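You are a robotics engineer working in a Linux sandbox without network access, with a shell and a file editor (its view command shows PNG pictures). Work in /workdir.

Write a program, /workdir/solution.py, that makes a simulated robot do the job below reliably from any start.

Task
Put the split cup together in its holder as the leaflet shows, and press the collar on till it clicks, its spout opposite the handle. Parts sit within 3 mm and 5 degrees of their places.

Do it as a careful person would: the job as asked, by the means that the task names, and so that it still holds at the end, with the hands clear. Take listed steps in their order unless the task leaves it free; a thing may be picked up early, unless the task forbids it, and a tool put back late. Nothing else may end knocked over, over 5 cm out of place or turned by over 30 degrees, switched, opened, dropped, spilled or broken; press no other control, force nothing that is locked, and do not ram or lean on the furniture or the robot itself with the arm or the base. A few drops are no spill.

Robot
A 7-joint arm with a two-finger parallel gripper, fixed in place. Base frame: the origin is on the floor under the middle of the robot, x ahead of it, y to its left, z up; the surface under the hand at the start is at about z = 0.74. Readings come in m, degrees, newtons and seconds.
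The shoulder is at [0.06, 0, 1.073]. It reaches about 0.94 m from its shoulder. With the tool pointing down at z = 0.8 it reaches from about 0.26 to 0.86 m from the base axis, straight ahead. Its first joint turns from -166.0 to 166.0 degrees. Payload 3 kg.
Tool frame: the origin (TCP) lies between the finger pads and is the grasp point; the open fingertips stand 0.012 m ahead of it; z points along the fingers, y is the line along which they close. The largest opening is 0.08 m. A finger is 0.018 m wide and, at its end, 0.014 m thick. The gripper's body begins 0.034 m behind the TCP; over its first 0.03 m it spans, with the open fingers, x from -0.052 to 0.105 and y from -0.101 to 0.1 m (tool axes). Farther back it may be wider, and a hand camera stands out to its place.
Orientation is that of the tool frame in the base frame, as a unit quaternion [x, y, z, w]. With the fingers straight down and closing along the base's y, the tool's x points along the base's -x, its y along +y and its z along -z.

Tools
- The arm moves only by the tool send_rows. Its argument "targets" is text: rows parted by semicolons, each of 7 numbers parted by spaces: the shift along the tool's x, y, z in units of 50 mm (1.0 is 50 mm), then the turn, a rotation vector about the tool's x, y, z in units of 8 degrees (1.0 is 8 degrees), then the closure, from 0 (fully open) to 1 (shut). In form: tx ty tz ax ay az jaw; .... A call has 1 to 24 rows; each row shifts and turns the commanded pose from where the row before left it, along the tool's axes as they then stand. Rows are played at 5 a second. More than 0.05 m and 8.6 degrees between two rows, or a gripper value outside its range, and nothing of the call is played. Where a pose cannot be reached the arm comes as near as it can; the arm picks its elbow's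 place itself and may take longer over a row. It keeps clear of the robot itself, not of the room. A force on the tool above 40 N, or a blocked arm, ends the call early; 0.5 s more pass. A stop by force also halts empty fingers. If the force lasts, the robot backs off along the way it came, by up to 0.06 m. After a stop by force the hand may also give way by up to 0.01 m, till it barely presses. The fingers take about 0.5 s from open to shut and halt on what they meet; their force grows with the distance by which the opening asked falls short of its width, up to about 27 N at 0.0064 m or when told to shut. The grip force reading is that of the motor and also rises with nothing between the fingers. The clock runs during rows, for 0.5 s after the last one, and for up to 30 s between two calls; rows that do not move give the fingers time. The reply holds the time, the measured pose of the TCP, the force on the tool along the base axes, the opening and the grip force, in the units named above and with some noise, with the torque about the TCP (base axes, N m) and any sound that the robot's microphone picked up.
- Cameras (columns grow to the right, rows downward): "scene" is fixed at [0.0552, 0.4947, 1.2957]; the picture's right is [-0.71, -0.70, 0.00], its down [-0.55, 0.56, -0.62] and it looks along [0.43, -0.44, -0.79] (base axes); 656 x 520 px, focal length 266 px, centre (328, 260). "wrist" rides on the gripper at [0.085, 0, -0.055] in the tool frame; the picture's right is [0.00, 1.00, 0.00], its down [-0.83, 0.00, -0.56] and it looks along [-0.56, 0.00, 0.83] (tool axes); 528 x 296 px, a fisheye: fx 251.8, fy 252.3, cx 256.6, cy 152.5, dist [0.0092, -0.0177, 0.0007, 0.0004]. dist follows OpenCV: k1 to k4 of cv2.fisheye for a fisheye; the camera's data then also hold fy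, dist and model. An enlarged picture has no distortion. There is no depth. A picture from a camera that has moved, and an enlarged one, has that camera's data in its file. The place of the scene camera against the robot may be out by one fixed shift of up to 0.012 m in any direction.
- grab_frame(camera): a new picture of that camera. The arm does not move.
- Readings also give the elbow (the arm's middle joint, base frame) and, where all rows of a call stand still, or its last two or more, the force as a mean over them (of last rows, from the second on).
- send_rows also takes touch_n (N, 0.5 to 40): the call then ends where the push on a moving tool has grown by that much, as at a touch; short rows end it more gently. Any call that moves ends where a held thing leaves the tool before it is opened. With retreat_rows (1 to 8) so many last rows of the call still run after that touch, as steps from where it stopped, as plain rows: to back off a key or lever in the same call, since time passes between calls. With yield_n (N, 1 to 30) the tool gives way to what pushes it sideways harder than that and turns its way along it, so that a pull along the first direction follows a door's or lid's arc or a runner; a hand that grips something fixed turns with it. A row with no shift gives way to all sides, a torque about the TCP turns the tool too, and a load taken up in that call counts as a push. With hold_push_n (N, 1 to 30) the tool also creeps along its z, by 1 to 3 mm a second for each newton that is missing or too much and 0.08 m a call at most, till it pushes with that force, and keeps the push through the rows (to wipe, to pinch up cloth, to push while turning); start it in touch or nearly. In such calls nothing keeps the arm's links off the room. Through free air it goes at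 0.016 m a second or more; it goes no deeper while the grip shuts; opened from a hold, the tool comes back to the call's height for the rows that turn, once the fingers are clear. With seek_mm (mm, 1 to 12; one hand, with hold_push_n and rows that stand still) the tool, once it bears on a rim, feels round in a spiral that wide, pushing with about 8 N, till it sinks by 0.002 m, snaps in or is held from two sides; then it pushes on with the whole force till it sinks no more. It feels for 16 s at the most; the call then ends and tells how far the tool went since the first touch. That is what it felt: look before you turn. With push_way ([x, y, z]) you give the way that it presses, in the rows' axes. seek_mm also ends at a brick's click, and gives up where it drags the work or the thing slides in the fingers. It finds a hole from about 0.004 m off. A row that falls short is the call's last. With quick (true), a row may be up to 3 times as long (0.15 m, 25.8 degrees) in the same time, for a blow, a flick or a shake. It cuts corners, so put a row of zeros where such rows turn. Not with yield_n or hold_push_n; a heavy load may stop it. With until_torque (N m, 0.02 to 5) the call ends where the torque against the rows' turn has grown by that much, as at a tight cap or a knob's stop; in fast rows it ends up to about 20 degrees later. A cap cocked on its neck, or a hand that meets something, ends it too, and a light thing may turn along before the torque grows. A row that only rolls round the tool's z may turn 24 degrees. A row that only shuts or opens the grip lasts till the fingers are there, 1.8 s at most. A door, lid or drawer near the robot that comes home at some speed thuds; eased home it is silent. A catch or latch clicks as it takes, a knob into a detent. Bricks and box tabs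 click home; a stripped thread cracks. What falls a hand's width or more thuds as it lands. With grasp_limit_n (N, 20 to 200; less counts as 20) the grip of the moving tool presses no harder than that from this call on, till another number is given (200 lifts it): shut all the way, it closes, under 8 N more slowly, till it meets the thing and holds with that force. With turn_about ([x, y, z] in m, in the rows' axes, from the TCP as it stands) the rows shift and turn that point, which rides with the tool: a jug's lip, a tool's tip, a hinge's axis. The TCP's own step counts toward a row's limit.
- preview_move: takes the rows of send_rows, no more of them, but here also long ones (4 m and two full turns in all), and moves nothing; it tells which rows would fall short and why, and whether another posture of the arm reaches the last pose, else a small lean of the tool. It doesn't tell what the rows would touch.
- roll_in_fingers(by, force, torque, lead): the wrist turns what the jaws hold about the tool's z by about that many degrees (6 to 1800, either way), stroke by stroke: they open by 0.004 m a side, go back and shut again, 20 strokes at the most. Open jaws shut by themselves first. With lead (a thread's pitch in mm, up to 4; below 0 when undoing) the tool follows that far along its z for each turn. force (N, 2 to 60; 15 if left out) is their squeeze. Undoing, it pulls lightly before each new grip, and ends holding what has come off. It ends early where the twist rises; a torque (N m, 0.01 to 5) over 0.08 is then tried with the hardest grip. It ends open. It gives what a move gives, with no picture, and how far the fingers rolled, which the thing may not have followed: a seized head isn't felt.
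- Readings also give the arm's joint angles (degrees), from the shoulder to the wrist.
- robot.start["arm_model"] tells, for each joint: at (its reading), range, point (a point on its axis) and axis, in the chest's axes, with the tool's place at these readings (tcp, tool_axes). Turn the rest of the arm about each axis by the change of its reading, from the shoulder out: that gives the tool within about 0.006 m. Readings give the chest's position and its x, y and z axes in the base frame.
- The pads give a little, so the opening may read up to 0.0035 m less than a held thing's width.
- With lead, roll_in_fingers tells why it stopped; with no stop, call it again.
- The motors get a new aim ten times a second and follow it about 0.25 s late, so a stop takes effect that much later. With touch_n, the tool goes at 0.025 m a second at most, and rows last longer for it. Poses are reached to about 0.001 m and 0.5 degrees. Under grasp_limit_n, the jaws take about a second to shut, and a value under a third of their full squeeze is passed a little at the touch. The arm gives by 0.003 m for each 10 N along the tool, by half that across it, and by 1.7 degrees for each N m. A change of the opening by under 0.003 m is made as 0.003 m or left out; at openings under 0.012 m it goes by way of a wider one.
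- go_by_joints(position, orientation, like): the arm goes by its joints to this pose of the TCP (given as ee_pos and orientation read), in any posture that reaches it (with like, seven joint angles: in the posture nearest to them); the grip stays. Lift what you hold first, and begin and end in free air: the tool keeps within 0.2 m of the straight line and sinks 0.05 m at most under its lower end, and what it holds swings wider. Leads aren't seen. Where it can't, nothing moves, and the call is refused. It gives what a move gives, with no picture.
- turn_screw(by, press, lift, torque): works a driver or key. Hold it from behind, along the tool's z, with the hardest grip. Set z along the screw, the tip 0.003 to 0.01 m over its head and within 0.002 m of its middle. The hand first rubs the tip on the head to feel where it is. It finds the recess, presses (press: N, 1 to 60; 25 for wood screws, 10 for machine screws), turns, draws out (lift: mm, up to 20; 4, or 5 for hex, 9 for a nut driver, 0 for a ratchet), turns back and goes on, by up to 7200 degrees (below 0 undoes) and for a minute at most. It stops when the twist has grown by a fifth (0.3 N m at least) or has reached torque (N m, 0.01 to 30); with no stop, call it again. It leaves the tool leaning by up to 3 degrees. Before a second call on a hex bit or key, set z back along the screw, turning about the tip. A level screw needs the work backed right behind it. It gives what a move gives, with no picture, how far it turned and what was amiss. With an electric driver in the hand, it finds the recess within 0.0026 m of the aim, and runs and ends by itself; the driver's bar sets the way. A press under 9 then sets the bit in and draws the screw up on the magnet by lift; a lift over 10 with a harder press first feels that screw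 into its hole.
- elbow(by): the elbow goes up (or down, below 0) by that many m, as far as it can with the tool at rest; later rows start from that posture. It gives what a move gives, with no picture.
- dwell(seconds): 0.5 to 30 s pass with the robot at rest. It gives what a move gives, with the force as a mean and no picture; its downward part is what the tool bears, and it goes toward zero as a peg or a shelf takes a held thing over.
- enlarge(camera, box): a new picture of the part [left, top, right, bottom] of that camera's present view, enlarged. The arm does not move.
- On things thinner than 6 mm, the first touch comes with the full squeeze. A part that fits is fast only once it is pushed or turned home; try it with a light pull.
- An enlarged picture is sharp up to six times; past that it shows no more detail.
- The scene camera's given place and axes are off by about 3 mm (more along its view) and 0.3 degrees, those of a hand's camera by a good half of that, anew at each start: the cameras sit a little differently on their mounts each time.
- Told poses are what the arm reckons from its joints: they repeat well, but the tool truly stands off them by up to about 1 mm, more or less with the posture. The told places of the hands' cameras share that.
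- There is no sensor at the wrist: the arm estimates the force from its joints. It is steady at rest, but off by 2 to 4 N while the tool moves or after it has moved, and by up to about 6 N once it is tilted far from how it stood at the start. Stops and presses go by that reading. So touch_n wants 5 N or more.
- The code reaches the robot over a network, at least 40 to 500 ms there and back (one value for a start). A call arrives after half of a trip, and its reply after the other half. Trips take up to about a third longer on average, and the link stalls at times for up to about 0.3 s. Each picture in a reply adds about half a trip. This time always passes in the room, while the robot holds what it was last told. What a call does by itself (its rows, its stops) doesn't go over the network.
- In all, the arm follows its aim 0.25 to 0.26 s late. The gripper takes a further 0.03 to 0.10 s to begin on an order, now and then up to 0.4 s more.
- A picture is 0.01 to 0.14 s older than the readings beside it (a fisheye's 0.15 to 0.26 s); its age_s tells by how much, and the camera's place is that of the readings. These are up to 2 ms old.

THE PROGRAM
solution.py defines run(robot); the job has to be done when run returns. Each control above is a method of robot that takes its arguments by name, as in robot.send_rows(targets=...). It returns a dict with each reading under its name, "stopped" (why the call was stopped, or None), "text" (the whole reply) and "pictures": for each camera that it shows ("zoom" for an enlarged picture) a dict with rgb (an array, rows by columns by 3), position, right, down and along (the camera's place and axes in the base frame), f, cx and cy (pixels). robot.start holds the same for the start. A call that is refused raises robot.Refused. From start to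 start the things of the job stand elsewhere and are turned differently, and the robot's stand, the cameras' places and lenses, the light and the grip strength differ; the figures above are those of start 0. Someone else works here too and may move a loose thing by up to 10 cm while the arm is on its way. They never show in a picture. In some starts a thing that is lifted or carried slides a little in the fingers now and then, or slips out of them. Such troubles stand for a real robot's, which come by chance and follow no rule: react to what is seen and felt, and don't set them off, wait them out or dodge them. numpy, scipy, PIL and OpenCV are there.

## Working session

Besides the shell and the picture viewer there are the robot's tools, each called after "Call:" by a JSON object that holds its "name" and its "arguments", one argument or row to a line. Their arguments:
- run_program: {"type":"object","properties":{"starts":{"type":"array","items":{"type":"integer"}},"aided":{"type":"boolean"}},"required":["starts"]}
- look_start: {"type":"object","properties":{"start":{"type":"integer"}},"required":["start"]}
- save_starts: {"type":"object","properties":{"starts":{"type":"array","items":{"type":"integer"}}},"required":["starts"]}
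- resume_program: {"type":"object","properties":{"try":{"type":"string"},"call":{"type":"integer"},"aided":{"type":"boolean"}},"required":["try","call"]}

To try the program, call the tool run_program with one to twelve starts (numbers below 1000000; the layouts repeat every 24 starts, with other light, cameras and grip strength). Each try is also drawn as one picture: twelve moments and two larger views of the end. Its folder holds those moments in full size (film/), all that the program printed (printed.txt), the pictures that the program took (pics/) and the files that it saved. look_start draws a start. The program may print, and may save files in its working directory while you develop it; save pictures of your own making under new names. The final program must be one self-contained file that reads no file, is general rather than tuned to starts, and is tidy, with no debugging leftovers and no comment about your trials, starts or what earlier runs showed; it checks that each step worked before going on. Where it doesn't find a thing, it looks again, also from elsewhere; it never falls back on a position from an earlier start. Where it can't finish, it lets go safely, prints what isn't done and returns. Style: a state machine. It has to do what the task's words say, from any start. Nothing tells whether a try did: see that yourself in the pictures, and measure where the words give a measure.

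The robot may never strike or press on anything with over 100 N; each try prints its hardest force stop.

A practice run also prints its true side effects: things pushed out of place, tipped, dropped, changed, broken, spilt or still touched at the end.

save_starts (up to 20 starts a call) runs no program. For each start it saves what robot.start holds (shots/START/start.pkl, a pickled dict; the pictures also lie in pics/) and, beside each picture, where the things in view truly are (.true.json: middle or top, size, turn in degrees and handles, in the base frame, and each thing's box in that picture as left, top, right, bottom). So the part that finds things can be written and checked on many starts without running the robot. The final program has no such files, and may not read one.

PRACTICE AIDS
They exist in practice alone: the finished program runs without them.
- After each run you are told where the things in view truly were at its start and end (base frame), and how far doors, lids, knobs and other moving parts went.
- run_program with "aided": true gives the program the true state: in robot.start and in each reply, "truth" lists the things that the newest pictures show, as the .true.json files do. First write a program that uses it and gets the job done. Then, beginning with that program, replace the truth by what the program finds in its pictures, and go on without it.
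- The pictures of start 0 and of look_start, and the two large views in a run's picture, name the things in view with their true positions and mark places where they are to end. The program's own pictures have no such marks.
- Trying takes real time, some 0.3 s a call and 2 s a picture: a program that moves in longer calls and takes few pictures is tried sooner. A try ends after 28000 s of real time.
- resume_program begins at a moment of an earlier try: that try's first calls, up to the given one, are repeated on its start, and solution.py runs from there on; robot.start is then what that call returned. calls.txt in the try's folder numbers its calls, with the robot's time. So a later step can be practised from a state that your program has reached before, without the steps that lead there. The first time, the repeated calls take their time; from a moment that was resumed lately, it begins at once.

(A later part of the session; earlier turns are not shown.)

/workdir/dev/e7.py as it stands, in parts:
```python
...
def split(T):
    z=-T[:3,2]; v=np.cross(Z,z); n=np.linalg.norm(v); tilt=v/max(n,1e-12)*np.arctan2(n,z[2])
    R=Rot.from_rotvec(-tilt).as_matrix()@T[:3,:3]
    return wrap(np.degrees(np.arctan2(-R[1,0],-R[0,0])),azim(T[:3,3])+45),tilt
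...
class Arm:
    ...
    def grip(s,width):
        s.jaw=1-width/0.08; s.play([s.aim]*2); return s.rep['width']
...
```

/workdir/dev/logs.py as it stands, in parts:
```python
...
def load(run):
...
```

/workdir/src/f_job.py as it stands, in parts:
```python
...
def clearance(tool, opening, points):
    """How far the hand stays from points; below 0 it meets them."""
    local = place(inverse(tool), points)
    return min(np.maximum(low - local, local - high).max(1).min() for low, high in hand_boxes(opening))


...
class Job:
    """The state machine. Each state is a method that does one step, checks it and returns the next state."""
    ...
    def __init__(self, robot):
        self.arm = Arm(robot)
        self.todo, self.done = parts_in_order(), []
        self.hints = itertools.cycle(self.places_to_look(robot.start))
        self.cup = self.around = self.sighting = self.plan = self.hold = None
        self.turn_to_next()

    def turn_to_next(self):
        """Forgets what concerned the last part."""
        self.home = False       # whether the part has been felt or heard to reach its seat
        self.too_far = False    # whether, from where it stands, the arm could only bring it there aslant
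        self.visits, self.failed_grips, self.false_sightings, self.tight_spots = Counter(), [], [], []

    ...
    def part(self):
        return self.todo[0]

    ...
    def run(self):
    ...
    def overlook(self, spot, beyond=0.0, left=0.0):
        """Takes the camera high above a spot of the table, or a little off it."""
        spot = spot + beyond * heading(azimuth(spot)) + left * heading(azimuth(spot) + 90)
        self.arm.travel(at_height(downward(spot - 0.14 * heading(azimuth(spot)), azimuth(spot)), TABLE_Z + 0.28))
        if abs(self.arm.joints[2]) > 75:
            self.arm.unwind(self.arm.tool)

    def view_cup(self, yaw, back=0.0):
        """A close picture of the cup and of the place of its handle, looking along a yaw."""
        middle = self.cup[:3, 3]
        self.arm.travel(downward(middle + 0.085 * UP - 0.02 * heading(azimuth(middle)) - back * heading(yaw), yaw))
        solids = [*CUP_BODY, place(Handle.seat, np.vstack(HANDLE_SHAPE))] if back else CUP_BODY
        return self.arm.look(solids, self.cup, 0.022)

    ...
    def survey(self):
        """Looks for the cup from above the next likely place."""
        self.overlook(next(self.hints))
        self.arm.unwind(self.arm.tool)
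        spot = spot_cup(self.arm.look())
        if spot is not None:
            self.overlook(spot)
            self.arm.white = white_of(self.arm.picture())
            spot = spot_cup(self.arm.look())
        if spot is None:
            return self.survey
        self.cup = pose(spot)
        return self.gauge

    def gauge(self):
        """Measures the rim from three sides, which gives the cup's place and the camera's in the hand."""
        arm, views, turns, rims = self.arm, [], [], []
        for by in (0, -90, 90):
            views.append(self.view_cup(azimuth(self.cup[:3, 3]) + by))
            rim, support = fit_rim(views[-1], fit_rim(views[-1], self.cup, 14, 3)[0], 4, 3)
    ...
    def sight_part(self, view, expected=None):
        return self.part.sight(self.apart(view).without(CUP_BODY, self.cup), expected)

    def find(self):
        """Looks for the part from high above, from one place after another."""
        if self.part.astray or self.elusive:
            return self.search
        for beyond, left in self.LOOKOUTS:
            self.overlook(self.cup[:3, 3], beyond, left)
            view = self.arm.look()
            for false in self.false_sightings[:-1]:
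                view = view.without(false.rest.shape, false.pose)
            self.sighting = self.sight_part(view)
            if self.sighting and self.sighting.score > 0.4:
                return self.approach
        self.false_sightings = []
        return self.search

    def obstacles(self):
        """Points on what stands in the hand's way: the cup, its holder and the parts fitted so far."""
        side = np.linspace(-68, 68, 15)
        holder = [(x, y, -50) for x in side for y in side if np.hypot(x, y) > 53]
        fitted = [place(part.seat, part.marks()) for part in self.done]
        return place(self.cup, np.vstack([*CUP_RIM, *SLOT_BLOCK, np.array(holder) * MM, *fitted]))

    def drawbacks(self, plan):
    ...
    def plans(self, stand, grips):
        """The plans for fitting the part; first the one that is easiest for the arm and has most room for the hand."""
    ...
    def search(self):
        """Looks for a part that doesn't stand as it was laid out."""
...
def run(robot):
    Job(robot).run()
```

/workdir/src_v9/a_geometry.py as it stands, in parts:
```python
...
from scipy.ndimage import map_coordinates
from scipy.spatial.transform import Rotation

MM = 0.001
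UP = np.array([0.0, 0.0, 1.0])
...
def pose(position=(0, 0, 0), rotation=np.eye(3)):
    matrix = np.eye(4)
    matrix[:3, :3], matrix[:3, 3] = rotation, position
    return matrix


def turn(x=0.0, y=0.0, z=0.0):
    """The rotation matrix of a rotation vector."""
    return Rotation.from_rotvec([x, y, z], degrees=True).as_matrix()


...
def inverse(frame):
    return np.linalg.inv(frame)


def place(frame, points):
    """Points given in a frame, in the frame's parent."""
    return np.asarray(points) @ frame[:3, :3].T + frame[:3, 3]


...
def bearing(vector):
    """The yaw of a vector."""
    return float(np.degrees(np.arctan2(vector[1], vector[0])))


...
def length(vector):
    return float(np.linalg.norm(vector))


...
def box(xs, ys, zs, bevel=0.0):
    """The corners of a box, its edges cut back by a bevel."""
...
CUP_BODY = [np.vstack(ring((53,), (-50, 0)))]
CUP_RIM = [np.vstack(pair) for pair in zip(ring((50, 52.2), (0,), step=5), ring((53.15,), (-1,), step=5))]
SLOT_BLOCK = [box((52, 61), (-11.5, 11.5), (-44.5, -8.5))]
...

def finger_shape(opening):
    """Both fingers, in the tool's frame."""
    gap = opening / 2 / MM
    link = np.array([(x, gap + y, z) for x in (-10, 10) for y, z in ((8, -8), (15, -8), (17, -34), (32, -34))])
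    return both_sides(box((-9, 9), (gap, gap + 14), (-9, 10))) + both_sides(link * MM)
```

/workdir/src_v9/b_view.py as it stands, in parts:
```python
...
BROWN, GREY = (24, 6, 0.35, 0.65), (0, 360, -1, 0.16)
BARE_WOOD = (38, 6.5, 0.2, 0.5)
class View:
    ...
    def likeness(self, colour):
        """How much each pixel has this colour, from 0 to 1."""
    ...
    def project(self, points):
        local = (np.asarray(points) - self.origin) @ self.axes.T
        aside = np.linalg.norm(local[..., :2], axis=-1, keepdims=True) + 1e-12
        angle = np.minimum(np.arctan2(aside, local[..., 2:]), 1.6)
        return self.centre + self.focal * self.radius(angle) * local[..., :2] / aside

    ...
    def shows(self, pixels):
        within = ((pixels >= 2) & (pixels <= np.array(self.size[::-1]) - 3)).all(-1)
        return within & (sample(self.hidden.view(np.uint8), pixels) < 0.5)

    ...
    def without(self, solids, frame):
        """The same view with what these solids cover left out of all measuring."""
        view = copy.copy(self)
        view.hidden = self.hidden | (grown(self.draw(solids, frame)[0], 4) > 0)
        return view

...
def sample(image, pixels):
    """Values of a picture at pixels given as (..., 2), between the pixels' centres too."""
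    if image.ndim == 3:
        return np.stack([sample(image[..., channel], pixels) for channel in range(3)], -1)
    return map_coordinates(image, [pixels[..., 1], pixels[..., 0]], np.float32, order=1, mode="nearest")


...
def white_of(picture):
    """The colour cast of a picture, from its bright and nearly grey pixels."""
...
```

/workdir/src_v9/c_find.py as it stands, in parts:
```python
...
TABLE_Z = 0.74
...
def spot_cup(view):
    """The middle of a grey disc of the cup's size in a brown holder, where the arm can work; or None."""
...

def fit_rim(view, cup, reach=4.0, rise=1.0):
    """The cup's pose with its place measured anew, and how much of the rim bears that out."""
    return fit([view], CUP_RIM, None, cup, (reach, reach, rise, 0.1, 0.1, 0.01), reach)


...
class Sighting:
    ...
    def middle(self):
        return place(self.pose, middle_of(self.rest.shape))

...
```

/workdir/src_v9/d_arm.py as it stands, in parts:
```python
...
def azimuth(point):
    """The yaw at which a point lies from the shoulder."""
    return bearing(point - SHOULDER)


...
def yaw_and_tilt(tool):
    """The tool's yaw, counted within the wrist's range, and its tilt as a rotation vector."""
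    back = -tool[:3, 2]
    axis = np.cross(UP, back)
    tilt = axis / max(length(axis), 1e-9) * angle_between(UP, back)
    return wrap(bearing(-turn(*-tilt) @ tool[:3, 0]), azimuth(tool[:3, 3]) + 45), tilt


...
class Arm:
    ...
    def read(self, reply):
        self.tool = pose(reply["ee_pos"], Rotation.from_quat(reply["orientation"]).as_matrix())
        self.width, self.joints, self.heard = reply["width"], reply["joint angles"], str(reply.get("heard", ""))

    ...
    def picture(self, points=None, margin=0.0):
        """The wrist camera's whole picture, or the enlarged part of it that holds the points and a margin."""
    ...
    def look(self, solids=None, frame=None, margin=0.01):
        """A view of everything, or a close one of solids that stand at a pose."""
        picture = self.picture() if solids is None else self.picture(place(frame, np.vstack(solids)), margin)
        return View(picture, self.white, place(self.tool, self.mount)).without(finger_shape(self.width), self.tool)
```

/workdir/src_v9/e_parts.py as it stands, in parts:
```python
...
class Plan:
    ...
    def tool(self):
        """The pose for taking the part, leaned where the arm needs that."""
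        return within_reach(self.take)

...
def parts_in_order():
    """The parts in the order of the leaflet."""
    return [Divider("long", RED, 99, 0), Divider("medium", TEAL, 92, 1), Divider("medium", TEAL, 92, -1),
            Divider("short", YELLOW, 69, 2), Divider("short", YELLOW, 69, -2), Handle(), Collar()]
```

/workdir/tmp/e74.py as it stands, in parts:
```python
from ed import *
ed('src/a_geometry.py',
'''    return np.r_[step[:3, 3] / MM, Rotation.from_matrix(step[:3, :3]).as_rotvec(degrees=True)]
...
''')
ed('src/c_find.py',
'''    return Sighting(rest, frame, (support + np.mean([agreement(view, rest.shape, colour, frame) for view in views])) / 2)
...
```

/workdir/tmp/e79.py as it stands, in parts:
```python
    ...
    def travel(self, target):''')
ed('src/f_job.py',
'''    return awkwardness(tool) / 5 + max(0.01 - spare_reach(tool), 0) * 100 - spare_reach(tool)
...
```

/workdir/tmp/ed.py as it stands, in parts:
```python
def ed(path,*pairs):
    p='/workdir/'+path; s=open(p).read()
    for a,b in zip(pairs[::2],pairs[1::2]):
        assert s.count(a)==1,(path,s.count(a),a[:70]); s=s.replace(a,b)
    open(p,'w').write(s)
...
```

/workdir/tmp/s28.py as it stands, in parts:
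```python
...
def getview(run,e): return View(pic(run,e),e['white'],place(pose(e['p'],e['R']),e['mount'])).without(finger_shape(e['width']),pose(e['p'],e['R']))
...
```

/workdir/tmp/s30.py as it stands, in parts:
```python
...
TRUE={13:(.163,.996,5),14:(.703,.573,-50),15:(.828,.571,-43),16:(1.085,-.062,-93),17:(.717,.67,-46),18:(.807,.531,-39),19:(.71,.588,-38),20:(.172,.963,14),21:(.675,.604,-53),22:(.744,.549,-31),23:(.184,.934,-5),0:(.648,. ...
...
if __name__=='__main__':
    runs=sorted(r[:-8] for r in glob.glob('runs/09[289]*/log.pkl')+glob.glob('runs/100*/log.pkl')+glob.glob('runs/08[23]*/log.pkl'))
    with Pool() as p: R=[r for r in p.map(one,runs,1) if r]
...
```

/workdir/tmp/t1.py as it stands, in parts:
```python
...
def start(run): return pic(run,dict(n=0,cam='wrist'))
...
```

View /workdir/tmp/sheet.png

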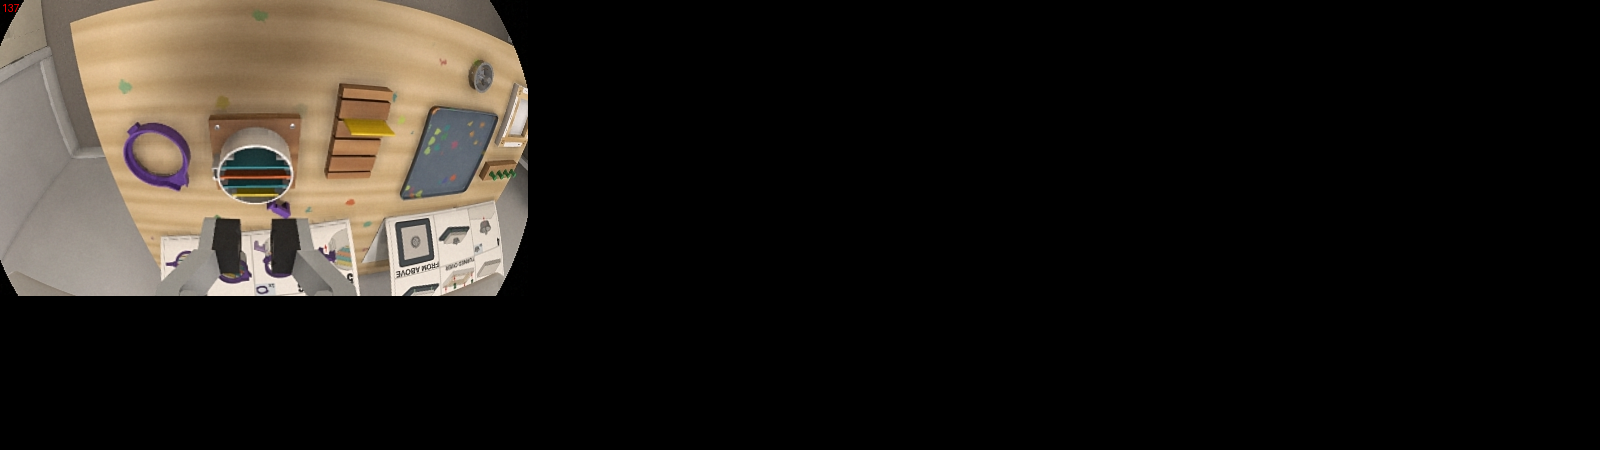

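```bash
cd /workdir/tmp && python3 - <<'E'
from ed import ed
ed('src/a_geometry.py',
'''from scipy.spatial.transform import Rotation
''','''from scipy.spatial.transform import Rotation
from scipy.stats import siegelslopes
''',
'''

def finger_shape(opening):''','''
# The leaflet's frame lies in its foot, x along it and z up the sheet; it is drawn wider, as its ends may be hidden.
LEAFLET_SHAPE = [box((x, x + 20), (0,), range(30, 310, 20)) for x in range(-250, 250, 20)]


def finger_shape(opening):''')
ed('src/c_find.py',
'''def fit_rim(view''','''def spot_leaflet(view, middle):
    """The leaflet as solids in the base frame: it leans back from where the table behind the cup ends at paper."""
    behind = pose((*middle[:2], TABLE_Z), turn(z=bearing(middle) - 90))
    ys, xs = np.meshgrid(np.arange(0.06, 0.33, 0.003), np.arange(-0.28, 0.28, 0.01))
    pixels = view.project(place(behind, np.dstack([xs, ys, 0 * xs])))
    shown = view.without(CUP_BODY, pose(middle)).shows(pixels)
    wood, paper = (cv2.blur(sample(view.likeness(colour), pixels) * shown, (4, 1)) for colour in (BARE_WOOD, GREY))
    edges = np.minimum(wood[:, :-6], paper[:, 6:])
    clear = edges.max(1) > 0.6
    if clear.sum() < 12:
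        return []
    x, y = xs[clear, 0], ys[0, 3 + edges[clear].argmax(1)]
    slope, offset = siegelslopes(y, x)
    centre = np.median(x[abs(y - offset - slope * x) < 0.02])
    foot = behind @ pose((centre, offset + slope * centre, 0), turn(z=bearing((1, slope))) @ turn(x=-30))
    return [place(foot, strip) for strip in LEAFLET_SHAPE]


def fit_rim(view''')
ed('src/f_job.py',
'''        self.cup = self.around = self.sighting = self.plan = self.hold = None
''','''        self.cup = self.around = self.sighting = self.plan = self.hold = None
        self.leaflet = []
''',
'''    def view_cup(self, yaw, back=0.0):''','''    def overview(self, beyond, left):
        """A view of the table around the cup, without the leaflet and the parts printed on it."""
        self.overlook(self.cup[:3, 3], beyond, left)
        return self.arm.look().without(self.leaflet, pose()) if self.leaflet else self.arm.look()

    def view_cup(self, yaw, back=0.0):''',
'''        """Looks for the cup from above the next likely place."""
''','''        """Looks for the cup from above the next likely place, and for the leaflet behind it."""
''',
'''        if spot is not None:
            self.overlook(spot)
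            self.arm.white = white_of(self.arm.picture())
            spot = spot_cup(self.arm.look())
        if spot is None:
            return self.survey
        self.cup = pose(spot)
''','''        if spot is None:
            return self.survey
        self.overlook(spot)
        self.arm.white = white_of(self.arm.picture())
        view = self.arm.look()
        spot = spot_cup(view)
        if spot is None:
            return self.survey
        self.cup, self.leaflet = pose(spot), spot_leaflet(view, spot)
''',
'''            self.overlook(self.cup[:3, 3], beyond, left)
            view = self.arm.look()
''','''            view = self.overview(beyond, left)
''',
'''            self.overlook(self.cup[:3, 3], beyond, left)
            overview = self.arm.look()
''','''            overview = self.overview(beyond, left)
''',
'''the cup, its holder and the parts fitted so far."""''','''the cup, its holder, the parts fitted so far and the leaflet."""''',
'''        return place(self.cup, np.vstack([*CUP_RIM, *SLOT_BLOCK, np.array(holder) * MM, *fitted]))
''','''        cup = np.vstack([*CUP_RIM, *SLOT_BLOCK, np.array(holder) * MM, *fitted])
        return np.vstack([place(self.cup, cup), *self.leaflet])
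''')
E
cd .. && awk 'length>120' src/*.py; cat > tmp/s33.py <<'E'
exec(open('/workdir/tmp/s30.py').read().split("def feet")[0])
TRUE[17]=(.681,.635,-37)
def one(run):
    k=int(re.search(r'start(\d+)',run).group(1))
    with contextlib.redirect_stdout(io.StringIO()) as b: L=load(run)
    if b.getvalue(): return
    S=[e for e in L if e['tag'].startswith('survey')]; G=[e for e in L if e['tag'].startswith('inspect')]
    if not S or not G or 'mount' not in S[-1]: return
    v=getview(run,S[-1]); lf=spot_leaflet(v,spot_cup(v)); x,y,a=TRUE[k%24]
    if not lf: return run,k%24,None
    loc=place(inverse(pose((x,y,TABLE_Z),turn(z=a))),np.array([lf[0][0],lf[-1][14]])); loc[:,1]+=.093-.015
    return run,k%24,np.round(loc[:,:2].ravel()*1000)
if __name__=='__main__':
    runs=sorted(r[:-8] for r in glob.glob('runs/*/log.pkl') if int(r[5:8])>=24)
    with Pool() as p: R=[r for r in p.map(one,runs,2) if r]
    print(len(R),'none',[r[0] for r in R if r[2] is None])
    for k in range(24):
        A=np.array([r[2] for r in R if r[1]==k and r[2] is not None]); print(k,len(A),A.min(0),A.max(0))
E
time python3 tmp/s33.py
```

```text
316 none []
0 17 [-282.   -1.  218.   -9.] [-271.    7.  229.    4.]
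1 17 [-254.   -3.  246.   -5.] [-228.    7.  272.    8.]
2 17 [-208.   -1.  292.   -3.] [-198.    7.  302.    3.]
3 17 [-223.   -4.  277.   -2.] [-218.    3.  282.    5.]
4 14 [-215.  -12.  285.   -6.] [-203.   -4.  297.    3.]
5 12 [-228.   -0.  272.   -7.] [-221.    3.  279.    0.]
6 17 [-240.   -5.  260.   -3.] [-225.    9.  275.   11.]
7 16 [-220.   -2.  280.   -6.] [-207.    8.  293.    2.]
8 14 [-203.   -3.  297.   -3.] [-192.    6.  308.    6.]
9 15 [-259.    0.  241.   -4.] [-244.    7.  256.    5.]
10 15 [-175.   -2.  325.   -4.] [-148.    8.  352.    8.]
11 15 [-259.   -3.  241.   -6.] [-253.    8.  247.    5.]
12 15 [-234.    0.  266.   -2.] [-227.    7.  273.    9.]
13 8 [-263.    1.  237.   -4.] [-247.    7.  253.   -0.]
14 14 [-227.   -3.  273.   -2.] [-219.    4.  281.    4.]
15 10 [-291.   -3.  209.   -0.] [-240.    3.  260.    4.]
16 8 [-264.   -2.  236.   -9.] [-254.    9.  246.    3.]
17 10 [-237.   -4.  263.   -4.] [-227.    6.  273.    8.]
18 13 [-280.   -4.  220.   -6.] [-266.    4.  234.    7.]
19 12 [-224.   -1.  276.   -1.] [-218.    5.  282.    6.]
20 12 [-261.    0.  239.   -2.] [-243.    5.  257.    6.]
21 10 [-227.   -5.  273.   -3.] [-223.    4.  277.    6.]
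22 10 [-274.   -4.  226.   -4.] [-269.    6.  231.    8.]
23 8 [-209.    0.  291.   -6.] [-198.    6.  302.    1.]
real	0m26.106s
user	0m45.608s
sys	0m4.712s
```

```bash
cd /workdir/tmp && python3 - <<'E'
from ed import ed
ed('src/a_geometry.py','range(-250, 250, 20)]','range(-320, 320, 20)]')
ed('src/c_find.py',
'''    x, y = xs[clear, 0], ys[0, 3 + edges[clear].argmax(1)]
    slope, offset = siegelslopes(y, x)
    centre = np.median(x[abs(y - offset - slope * x) < 0.02])
    foot = behind @ pose((centre, offset + slope * centre, 0), turn(z=bearing((1, slope))) @ turn(x=-30))
''','''    slope, offset = siegelslopes(ys[0, 3 + edges[clear].argmax(1)], xs[clear, 0])
    foot = behind @ pose((0, offset, 0), turn(z=bearing((1, slope))) @ turn(x=-30))
''')
E
cd .. && cat > tmp/s34.py <<'E'
exec(open('/workdir/tmp/s30.py').read().split("def feet")[0])
import types
def one(run):
    k=int(re.search(r'start(\d+)',run).group(1))
    with contextlib.redirect_stdout(io.StringIO()) as b: L=load(run)
    if b.getvalue(): return []
    S=[e for e in L if e['tag'].startswith('survey')]
    if not S: return []
    v=getview(run,S[-1]); lf=spot_leaflet(v,spot_cup(v)); out=[]; seen=set()
    for e in L:
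        if not e['tag'].startswith('find') or e['cam']!='wrist' or e['tag'] in seen: continue
        seen.add(e['tag']); P=parts_in_order(); i=[p.name for p in P].index(e['tag'][5:])
        j=Job.__new__(Job); j.todo,j.done=P[i:],P[:i]; j.cup=e['cup']; j.turn_to_next(); j.arm=types.SimpleNamespace(tool=pose(e['p'],e['R']))
        v=getview(run,e); a=j.sight_part(v); b=j.sight_part(v.without(lf,pose()))
        f=lambda s:'None' if s is None else '%s %.2f'%((s.middle[:2]*1000).round().tolist(),s.score)
        if (a is None)!=(b is None) or (a and (length(a.middle-b.middle)>.004 or abs(a.score-b.score)>.1)): out.append('SIGHT %s L%d %s: %s -> %s'%(run[5:],k%24,j.part.name,f(a),f(b)))
        if b and b.score>.4:
            ps=[]
            for j.leaflet in ([],lf): ps.append(j.plans(b.upright,j.part.grips)[0])
            g=lambda p:'%s yaw %.0f cl %.0f'%((p.grip.pose[:3,3]*1000).round().tolist(),yaw_and_tilt(p.tool)[0]-azimuth(p.tool[:3,3]),clearance(p.tool,p.grip.opening,np.vstack(lf))*1000)
            if not np.allclose(ps[0].take,ps[1].take) or clearance(ps[1].tool,ps[1].grip.opening,np.vstack(lf))<.005: out.append('PLAN %s L%d %s: %s -> %s'%(run[5:],k%24,j.part.name,g(ps[0]),g(ps[1])))
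    return out
if __name__=='__main__':
    runs=sorted(r[:-8] for r in glob.glob('runs/09[289]*/log.pkl')+glob.glob('runs/100*/log.pkl'))
    with Pool() as p: print(*sorted(sum(p.map(one,runs,1),[]),key=lambda s:(s[0],int(s.split()[2][1:]))),sep='\n')
E
time python3 tmp/s34.py
```

```text
PLAN 092_start433 L1 long divider: [0.0, 0.0, 40.0] yaw 77 cl 9 -> [0.0, 0.0, 48.0] yaw 77 cl 12
PLAN 100_start457 L1 long divider: [0.0, 0.0, 40.0] yaw 77 cl 8 -> [0.0, 0.0, 48.0] yaw 77 cl 12
PLAN 092_start10299 L3 long divider: [0.0, 0.0, 40.0] yaw -81 cl 4 -> [0.0, 0.0, 40.0] yaw 99 cl 8
PLAN 098_start435 L3 long divider: [0.0, 0.0, 40.0] yaw -81 cl 7 -> [0.0, 0.0, 48.0] yaw -81 cl 10
PLAN 100_start459 L3 long divider: [0.0, 0.0, 40.0] yaw -82 cl 6 -> [0.0, 0.0, 40.0] yaw 98 cl 10
PLAN 098_start436 L4 long divider: [0.0, 0.0, 40.0] yaw -94 cl -1 -> [0.0, 0.0, 40.0] yaw -94 cl -1
PLAN 100_start460 L4 long divider: [0.0, 0.0, 40.0] yaw 71 cl -14 -> [0.0, 0.0, 48.0] yaw 71 cl -7
PLAN 098_start441 L9 long divider: [0.0, 0.0, 40.0] yaw 53 cl 2 -> [0.0, 0.0, 48.0] yaw 53 cl 9
PLAN 100_start465 L9 long divider: [0.0, 0.0, 40.0] yaw 54 cl 5 -> [0.0, 0.0, 48.0] yaw 54 cl 10
PLAN 099_start447 L15 long divider: [0.0, 0.0, 40.0] yaw -59 cl 4 -> [0.0, 0.0, 40.0] yaw 121 cl 11
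SIGHT 100_start460 L4 long divider: [24.0, 789.0] 0.54 -> [26.0, 799.0] 0.55
SIGHT 099_start449 L17 handle: [581.0, 734.0] 0.75 -> [540.0, 521.0] 0.44
real	1m20.146s
user	2m35.789s
sys	0m0.794s
```

```bash
cd /workdir; ls; ls src src_v9; wc -l src/*.py; diff -r src_v9 src; cat dev/build.sh
```

```text
dev
pics
runs
shots
solution.py
src
src_v1
src_v2
src_v3
src_v4
src_v5
src_v6
src_v7
src_v8
src_v9
start0
tmp
src:
a_geometry.py
b_view.py
c_find.py
d_arm.py
e_parts.py
f_job.py

src_v9:
a_geometry.py
b_view.py
c_find.py
d_arm.py
e_parts.py
f_job.py
  150 src/a_geometry.py
  207 src/b_view.py
  182 src/c_find.py
  201 src/d_arm.py
  319 src/e_parts.py
  714 src/f_job.py
 1773 total
diff -r src_v9/a_geometry.py src/a_geometry.py
16a17
> from scipy.stats import siegelslopes
139a141,143
> 
> # The leaflet's frame lies in its foot, x along it and z up the sheet; it is drawn wider, as its ends may be hidden.
> LEAFLET_SHAPE = [box((x, x + 20), (0,), range(30, 310, 20)) for x in range(-320, 320, 20)]
diff -r src_v9/c_find.py src/c_find.py
30a31,46
> def spot_leaflet(view, middle):
>     """The leaflet as solids in the base frame: it leans back from where the table behind the cup ends at paper."""
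>     behind = pose((*middle[:2], TABLE_Z), turn(z=bearing(middle) - 90))
>     ys, xs = np.meshgrid(np.arange(0.06, 0.33, 0.003), np.arange(-0.28, 0.28, 0.01))
>     pixels = view.project(place(behind, np.dstack([xs, ys, 0 * xs])))
>     shown = view.without(CUP_BODY, pose(middle)).shows(pixels)
>     wood, paper = (cv2.blur(sample(view.likeness(colour), pixels) * shown, (4, 1)) for colour in (BARE_WOOD, GREY))
>     edges = np.minimum(wood[:, :-6], paper[:, 6:])
>     clear = edges.max(1) > 0.6
>     if clear.sum() < 12:
>         return []
>     slope, offset = siegelslopes(ys[0, 3 + edges[clear].argmax(1)], xs[clear, 0])
>     foot = behind @ pose((0, offset, 0), turn(z=bearing((1, slope))) @ turn(x=-30))
>     return [place(foot, strip) for strip in LEAFLET_SHAPE]
> 
> 
diff -r src_v9/f_job.py src/f_job.py
73a74,77
>     def leeway(self, tool, shift):
>         """How far the shut hand stays from known things all along a shift."""
>         return min(clearance(shifted(tool, shift * share), 0, self.obstacles) for share in (0, 0.25, 0.5, 1))
> 
92,93c96
<             way = [shifted(tool, shift * share) for share in (0, 0.25, 0.5, 1)]
<             return (max(strain(step) + 400 * max(0.01 - clearance(step, 0, self.obstacles), 0) for step in way)
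---
>             return (max(strain(tool), strain(shifted(tool, shift))) + 400 * max(0.01 - self.leeway(tool, shift), 0)
120a124
>         self.leaflet = []
163a168,172
>     def overview(self, beyond, left):
>         """A view of the table around the cup, without the leaflet and the parts printed on it."""
>         self.overlook(self.cup[:3, 3], beyond, left)
>         return self.arm.look().without(self.leaflet, pose()) if self.leaflet else self.arm.look()
> 
184c193
<         """Looks for the cup from above the next likely place."""
---
>         """Looks for the cup from above the next likely place, and for the leaflet behind it."""
188,191d196
<         if spot is not None:
<             self.overlook(spot)
<             self.arm.white = white_of(self.arm.picture())
<             spot = spot_cup(self.arm.look())
194c199,205
<         self.cup = pose(spot)
---
>         self.overlook(spot)
>         self.arm.white = white_of(self.arm.picture())
>         view = self.arm.look()
>         spot = spot_cup(view)
>         if spot is None:
>             return self.survey
>         self.cup, self.leaflet = pose(spot), spot_leaflet(view, spot)
270,271c281
<             self.overlook(self.cup[:3, 3], beyond, left)
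<             view = self.arm.look()
---
>             view = self.overview(beyond, left)
281c291
<         """Points on what stands in the hand's way: the cup, its holder and the parts fitted so far."""
---
>         """Points on what stands in the hand's way: the cup, its holder, the parts fitted so far and the leaflet."""
285c295,296
<         return place(self.cup, np.vstack([*CUP_RIM, *SLOT_BLOCK, np.array(holder) * MM, *fitted]))
---
>         cup = np.vstack([*CUP_RIM, *SLOT_BLOCK, np.array(holder) * MM, *fitted])
>         return np.vstack([place(self.cup, cup), *self.leaflet])
478,479c489
<             self.overlook(self.cup[:3, 3], beyond, left)
<             overview = self.arm.look()
---
>             overview = self.overview(beyond, left)
513,521c523
<         if self.at_cup(self.sighting.middle) or not hemmed_in:
<             return self.salvage
<         standing = sum(isinstance(other, Divider) and not other.astray for other in self.todo)
<         if standing and self.sighting.middle[2] < BLOCK_Z + 0.01:
<             # It can only be got at once the dividers that still stand in the block are out of the hand's way.
<             self.todo.insert(standing, self.todo.pop(0))
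<             self.turn_to_next()
<             return self.find
<         return self.drag
---
>         return self.drag if hemmed_in and not self.at_cup(self.sighting.middle) else self.salvage
527a530,536
>         standing = next((other for other in self.todo if isinstance(other, Divider) and not other.astray), None)
>         barred = self.around.leeway(tool, shift) < -3 * MM or self.visits[self.drag] > 4
>         if standing and self.sighting.middle[2] < BLOCK_Z + 0.01 and (barred or standing.name == self.part.name):
>             # A divider from the block goes first if it is of the same step, or if nothing else makes room for the hand.
>             self.todo.insert(0, self.todo.pop(self.todo.index(standing)))
>             self.turn_to_next()
>             return self.find
#!/bin/sh
# dev/build.sh [final]
cd /workdir; cat src/*.py > solution.py
[ "$1" = final ] || cat dev/tail.py >> solution.py
python3 -c "import solution" && rm -rf __pycache__; wc -l solution.py
```

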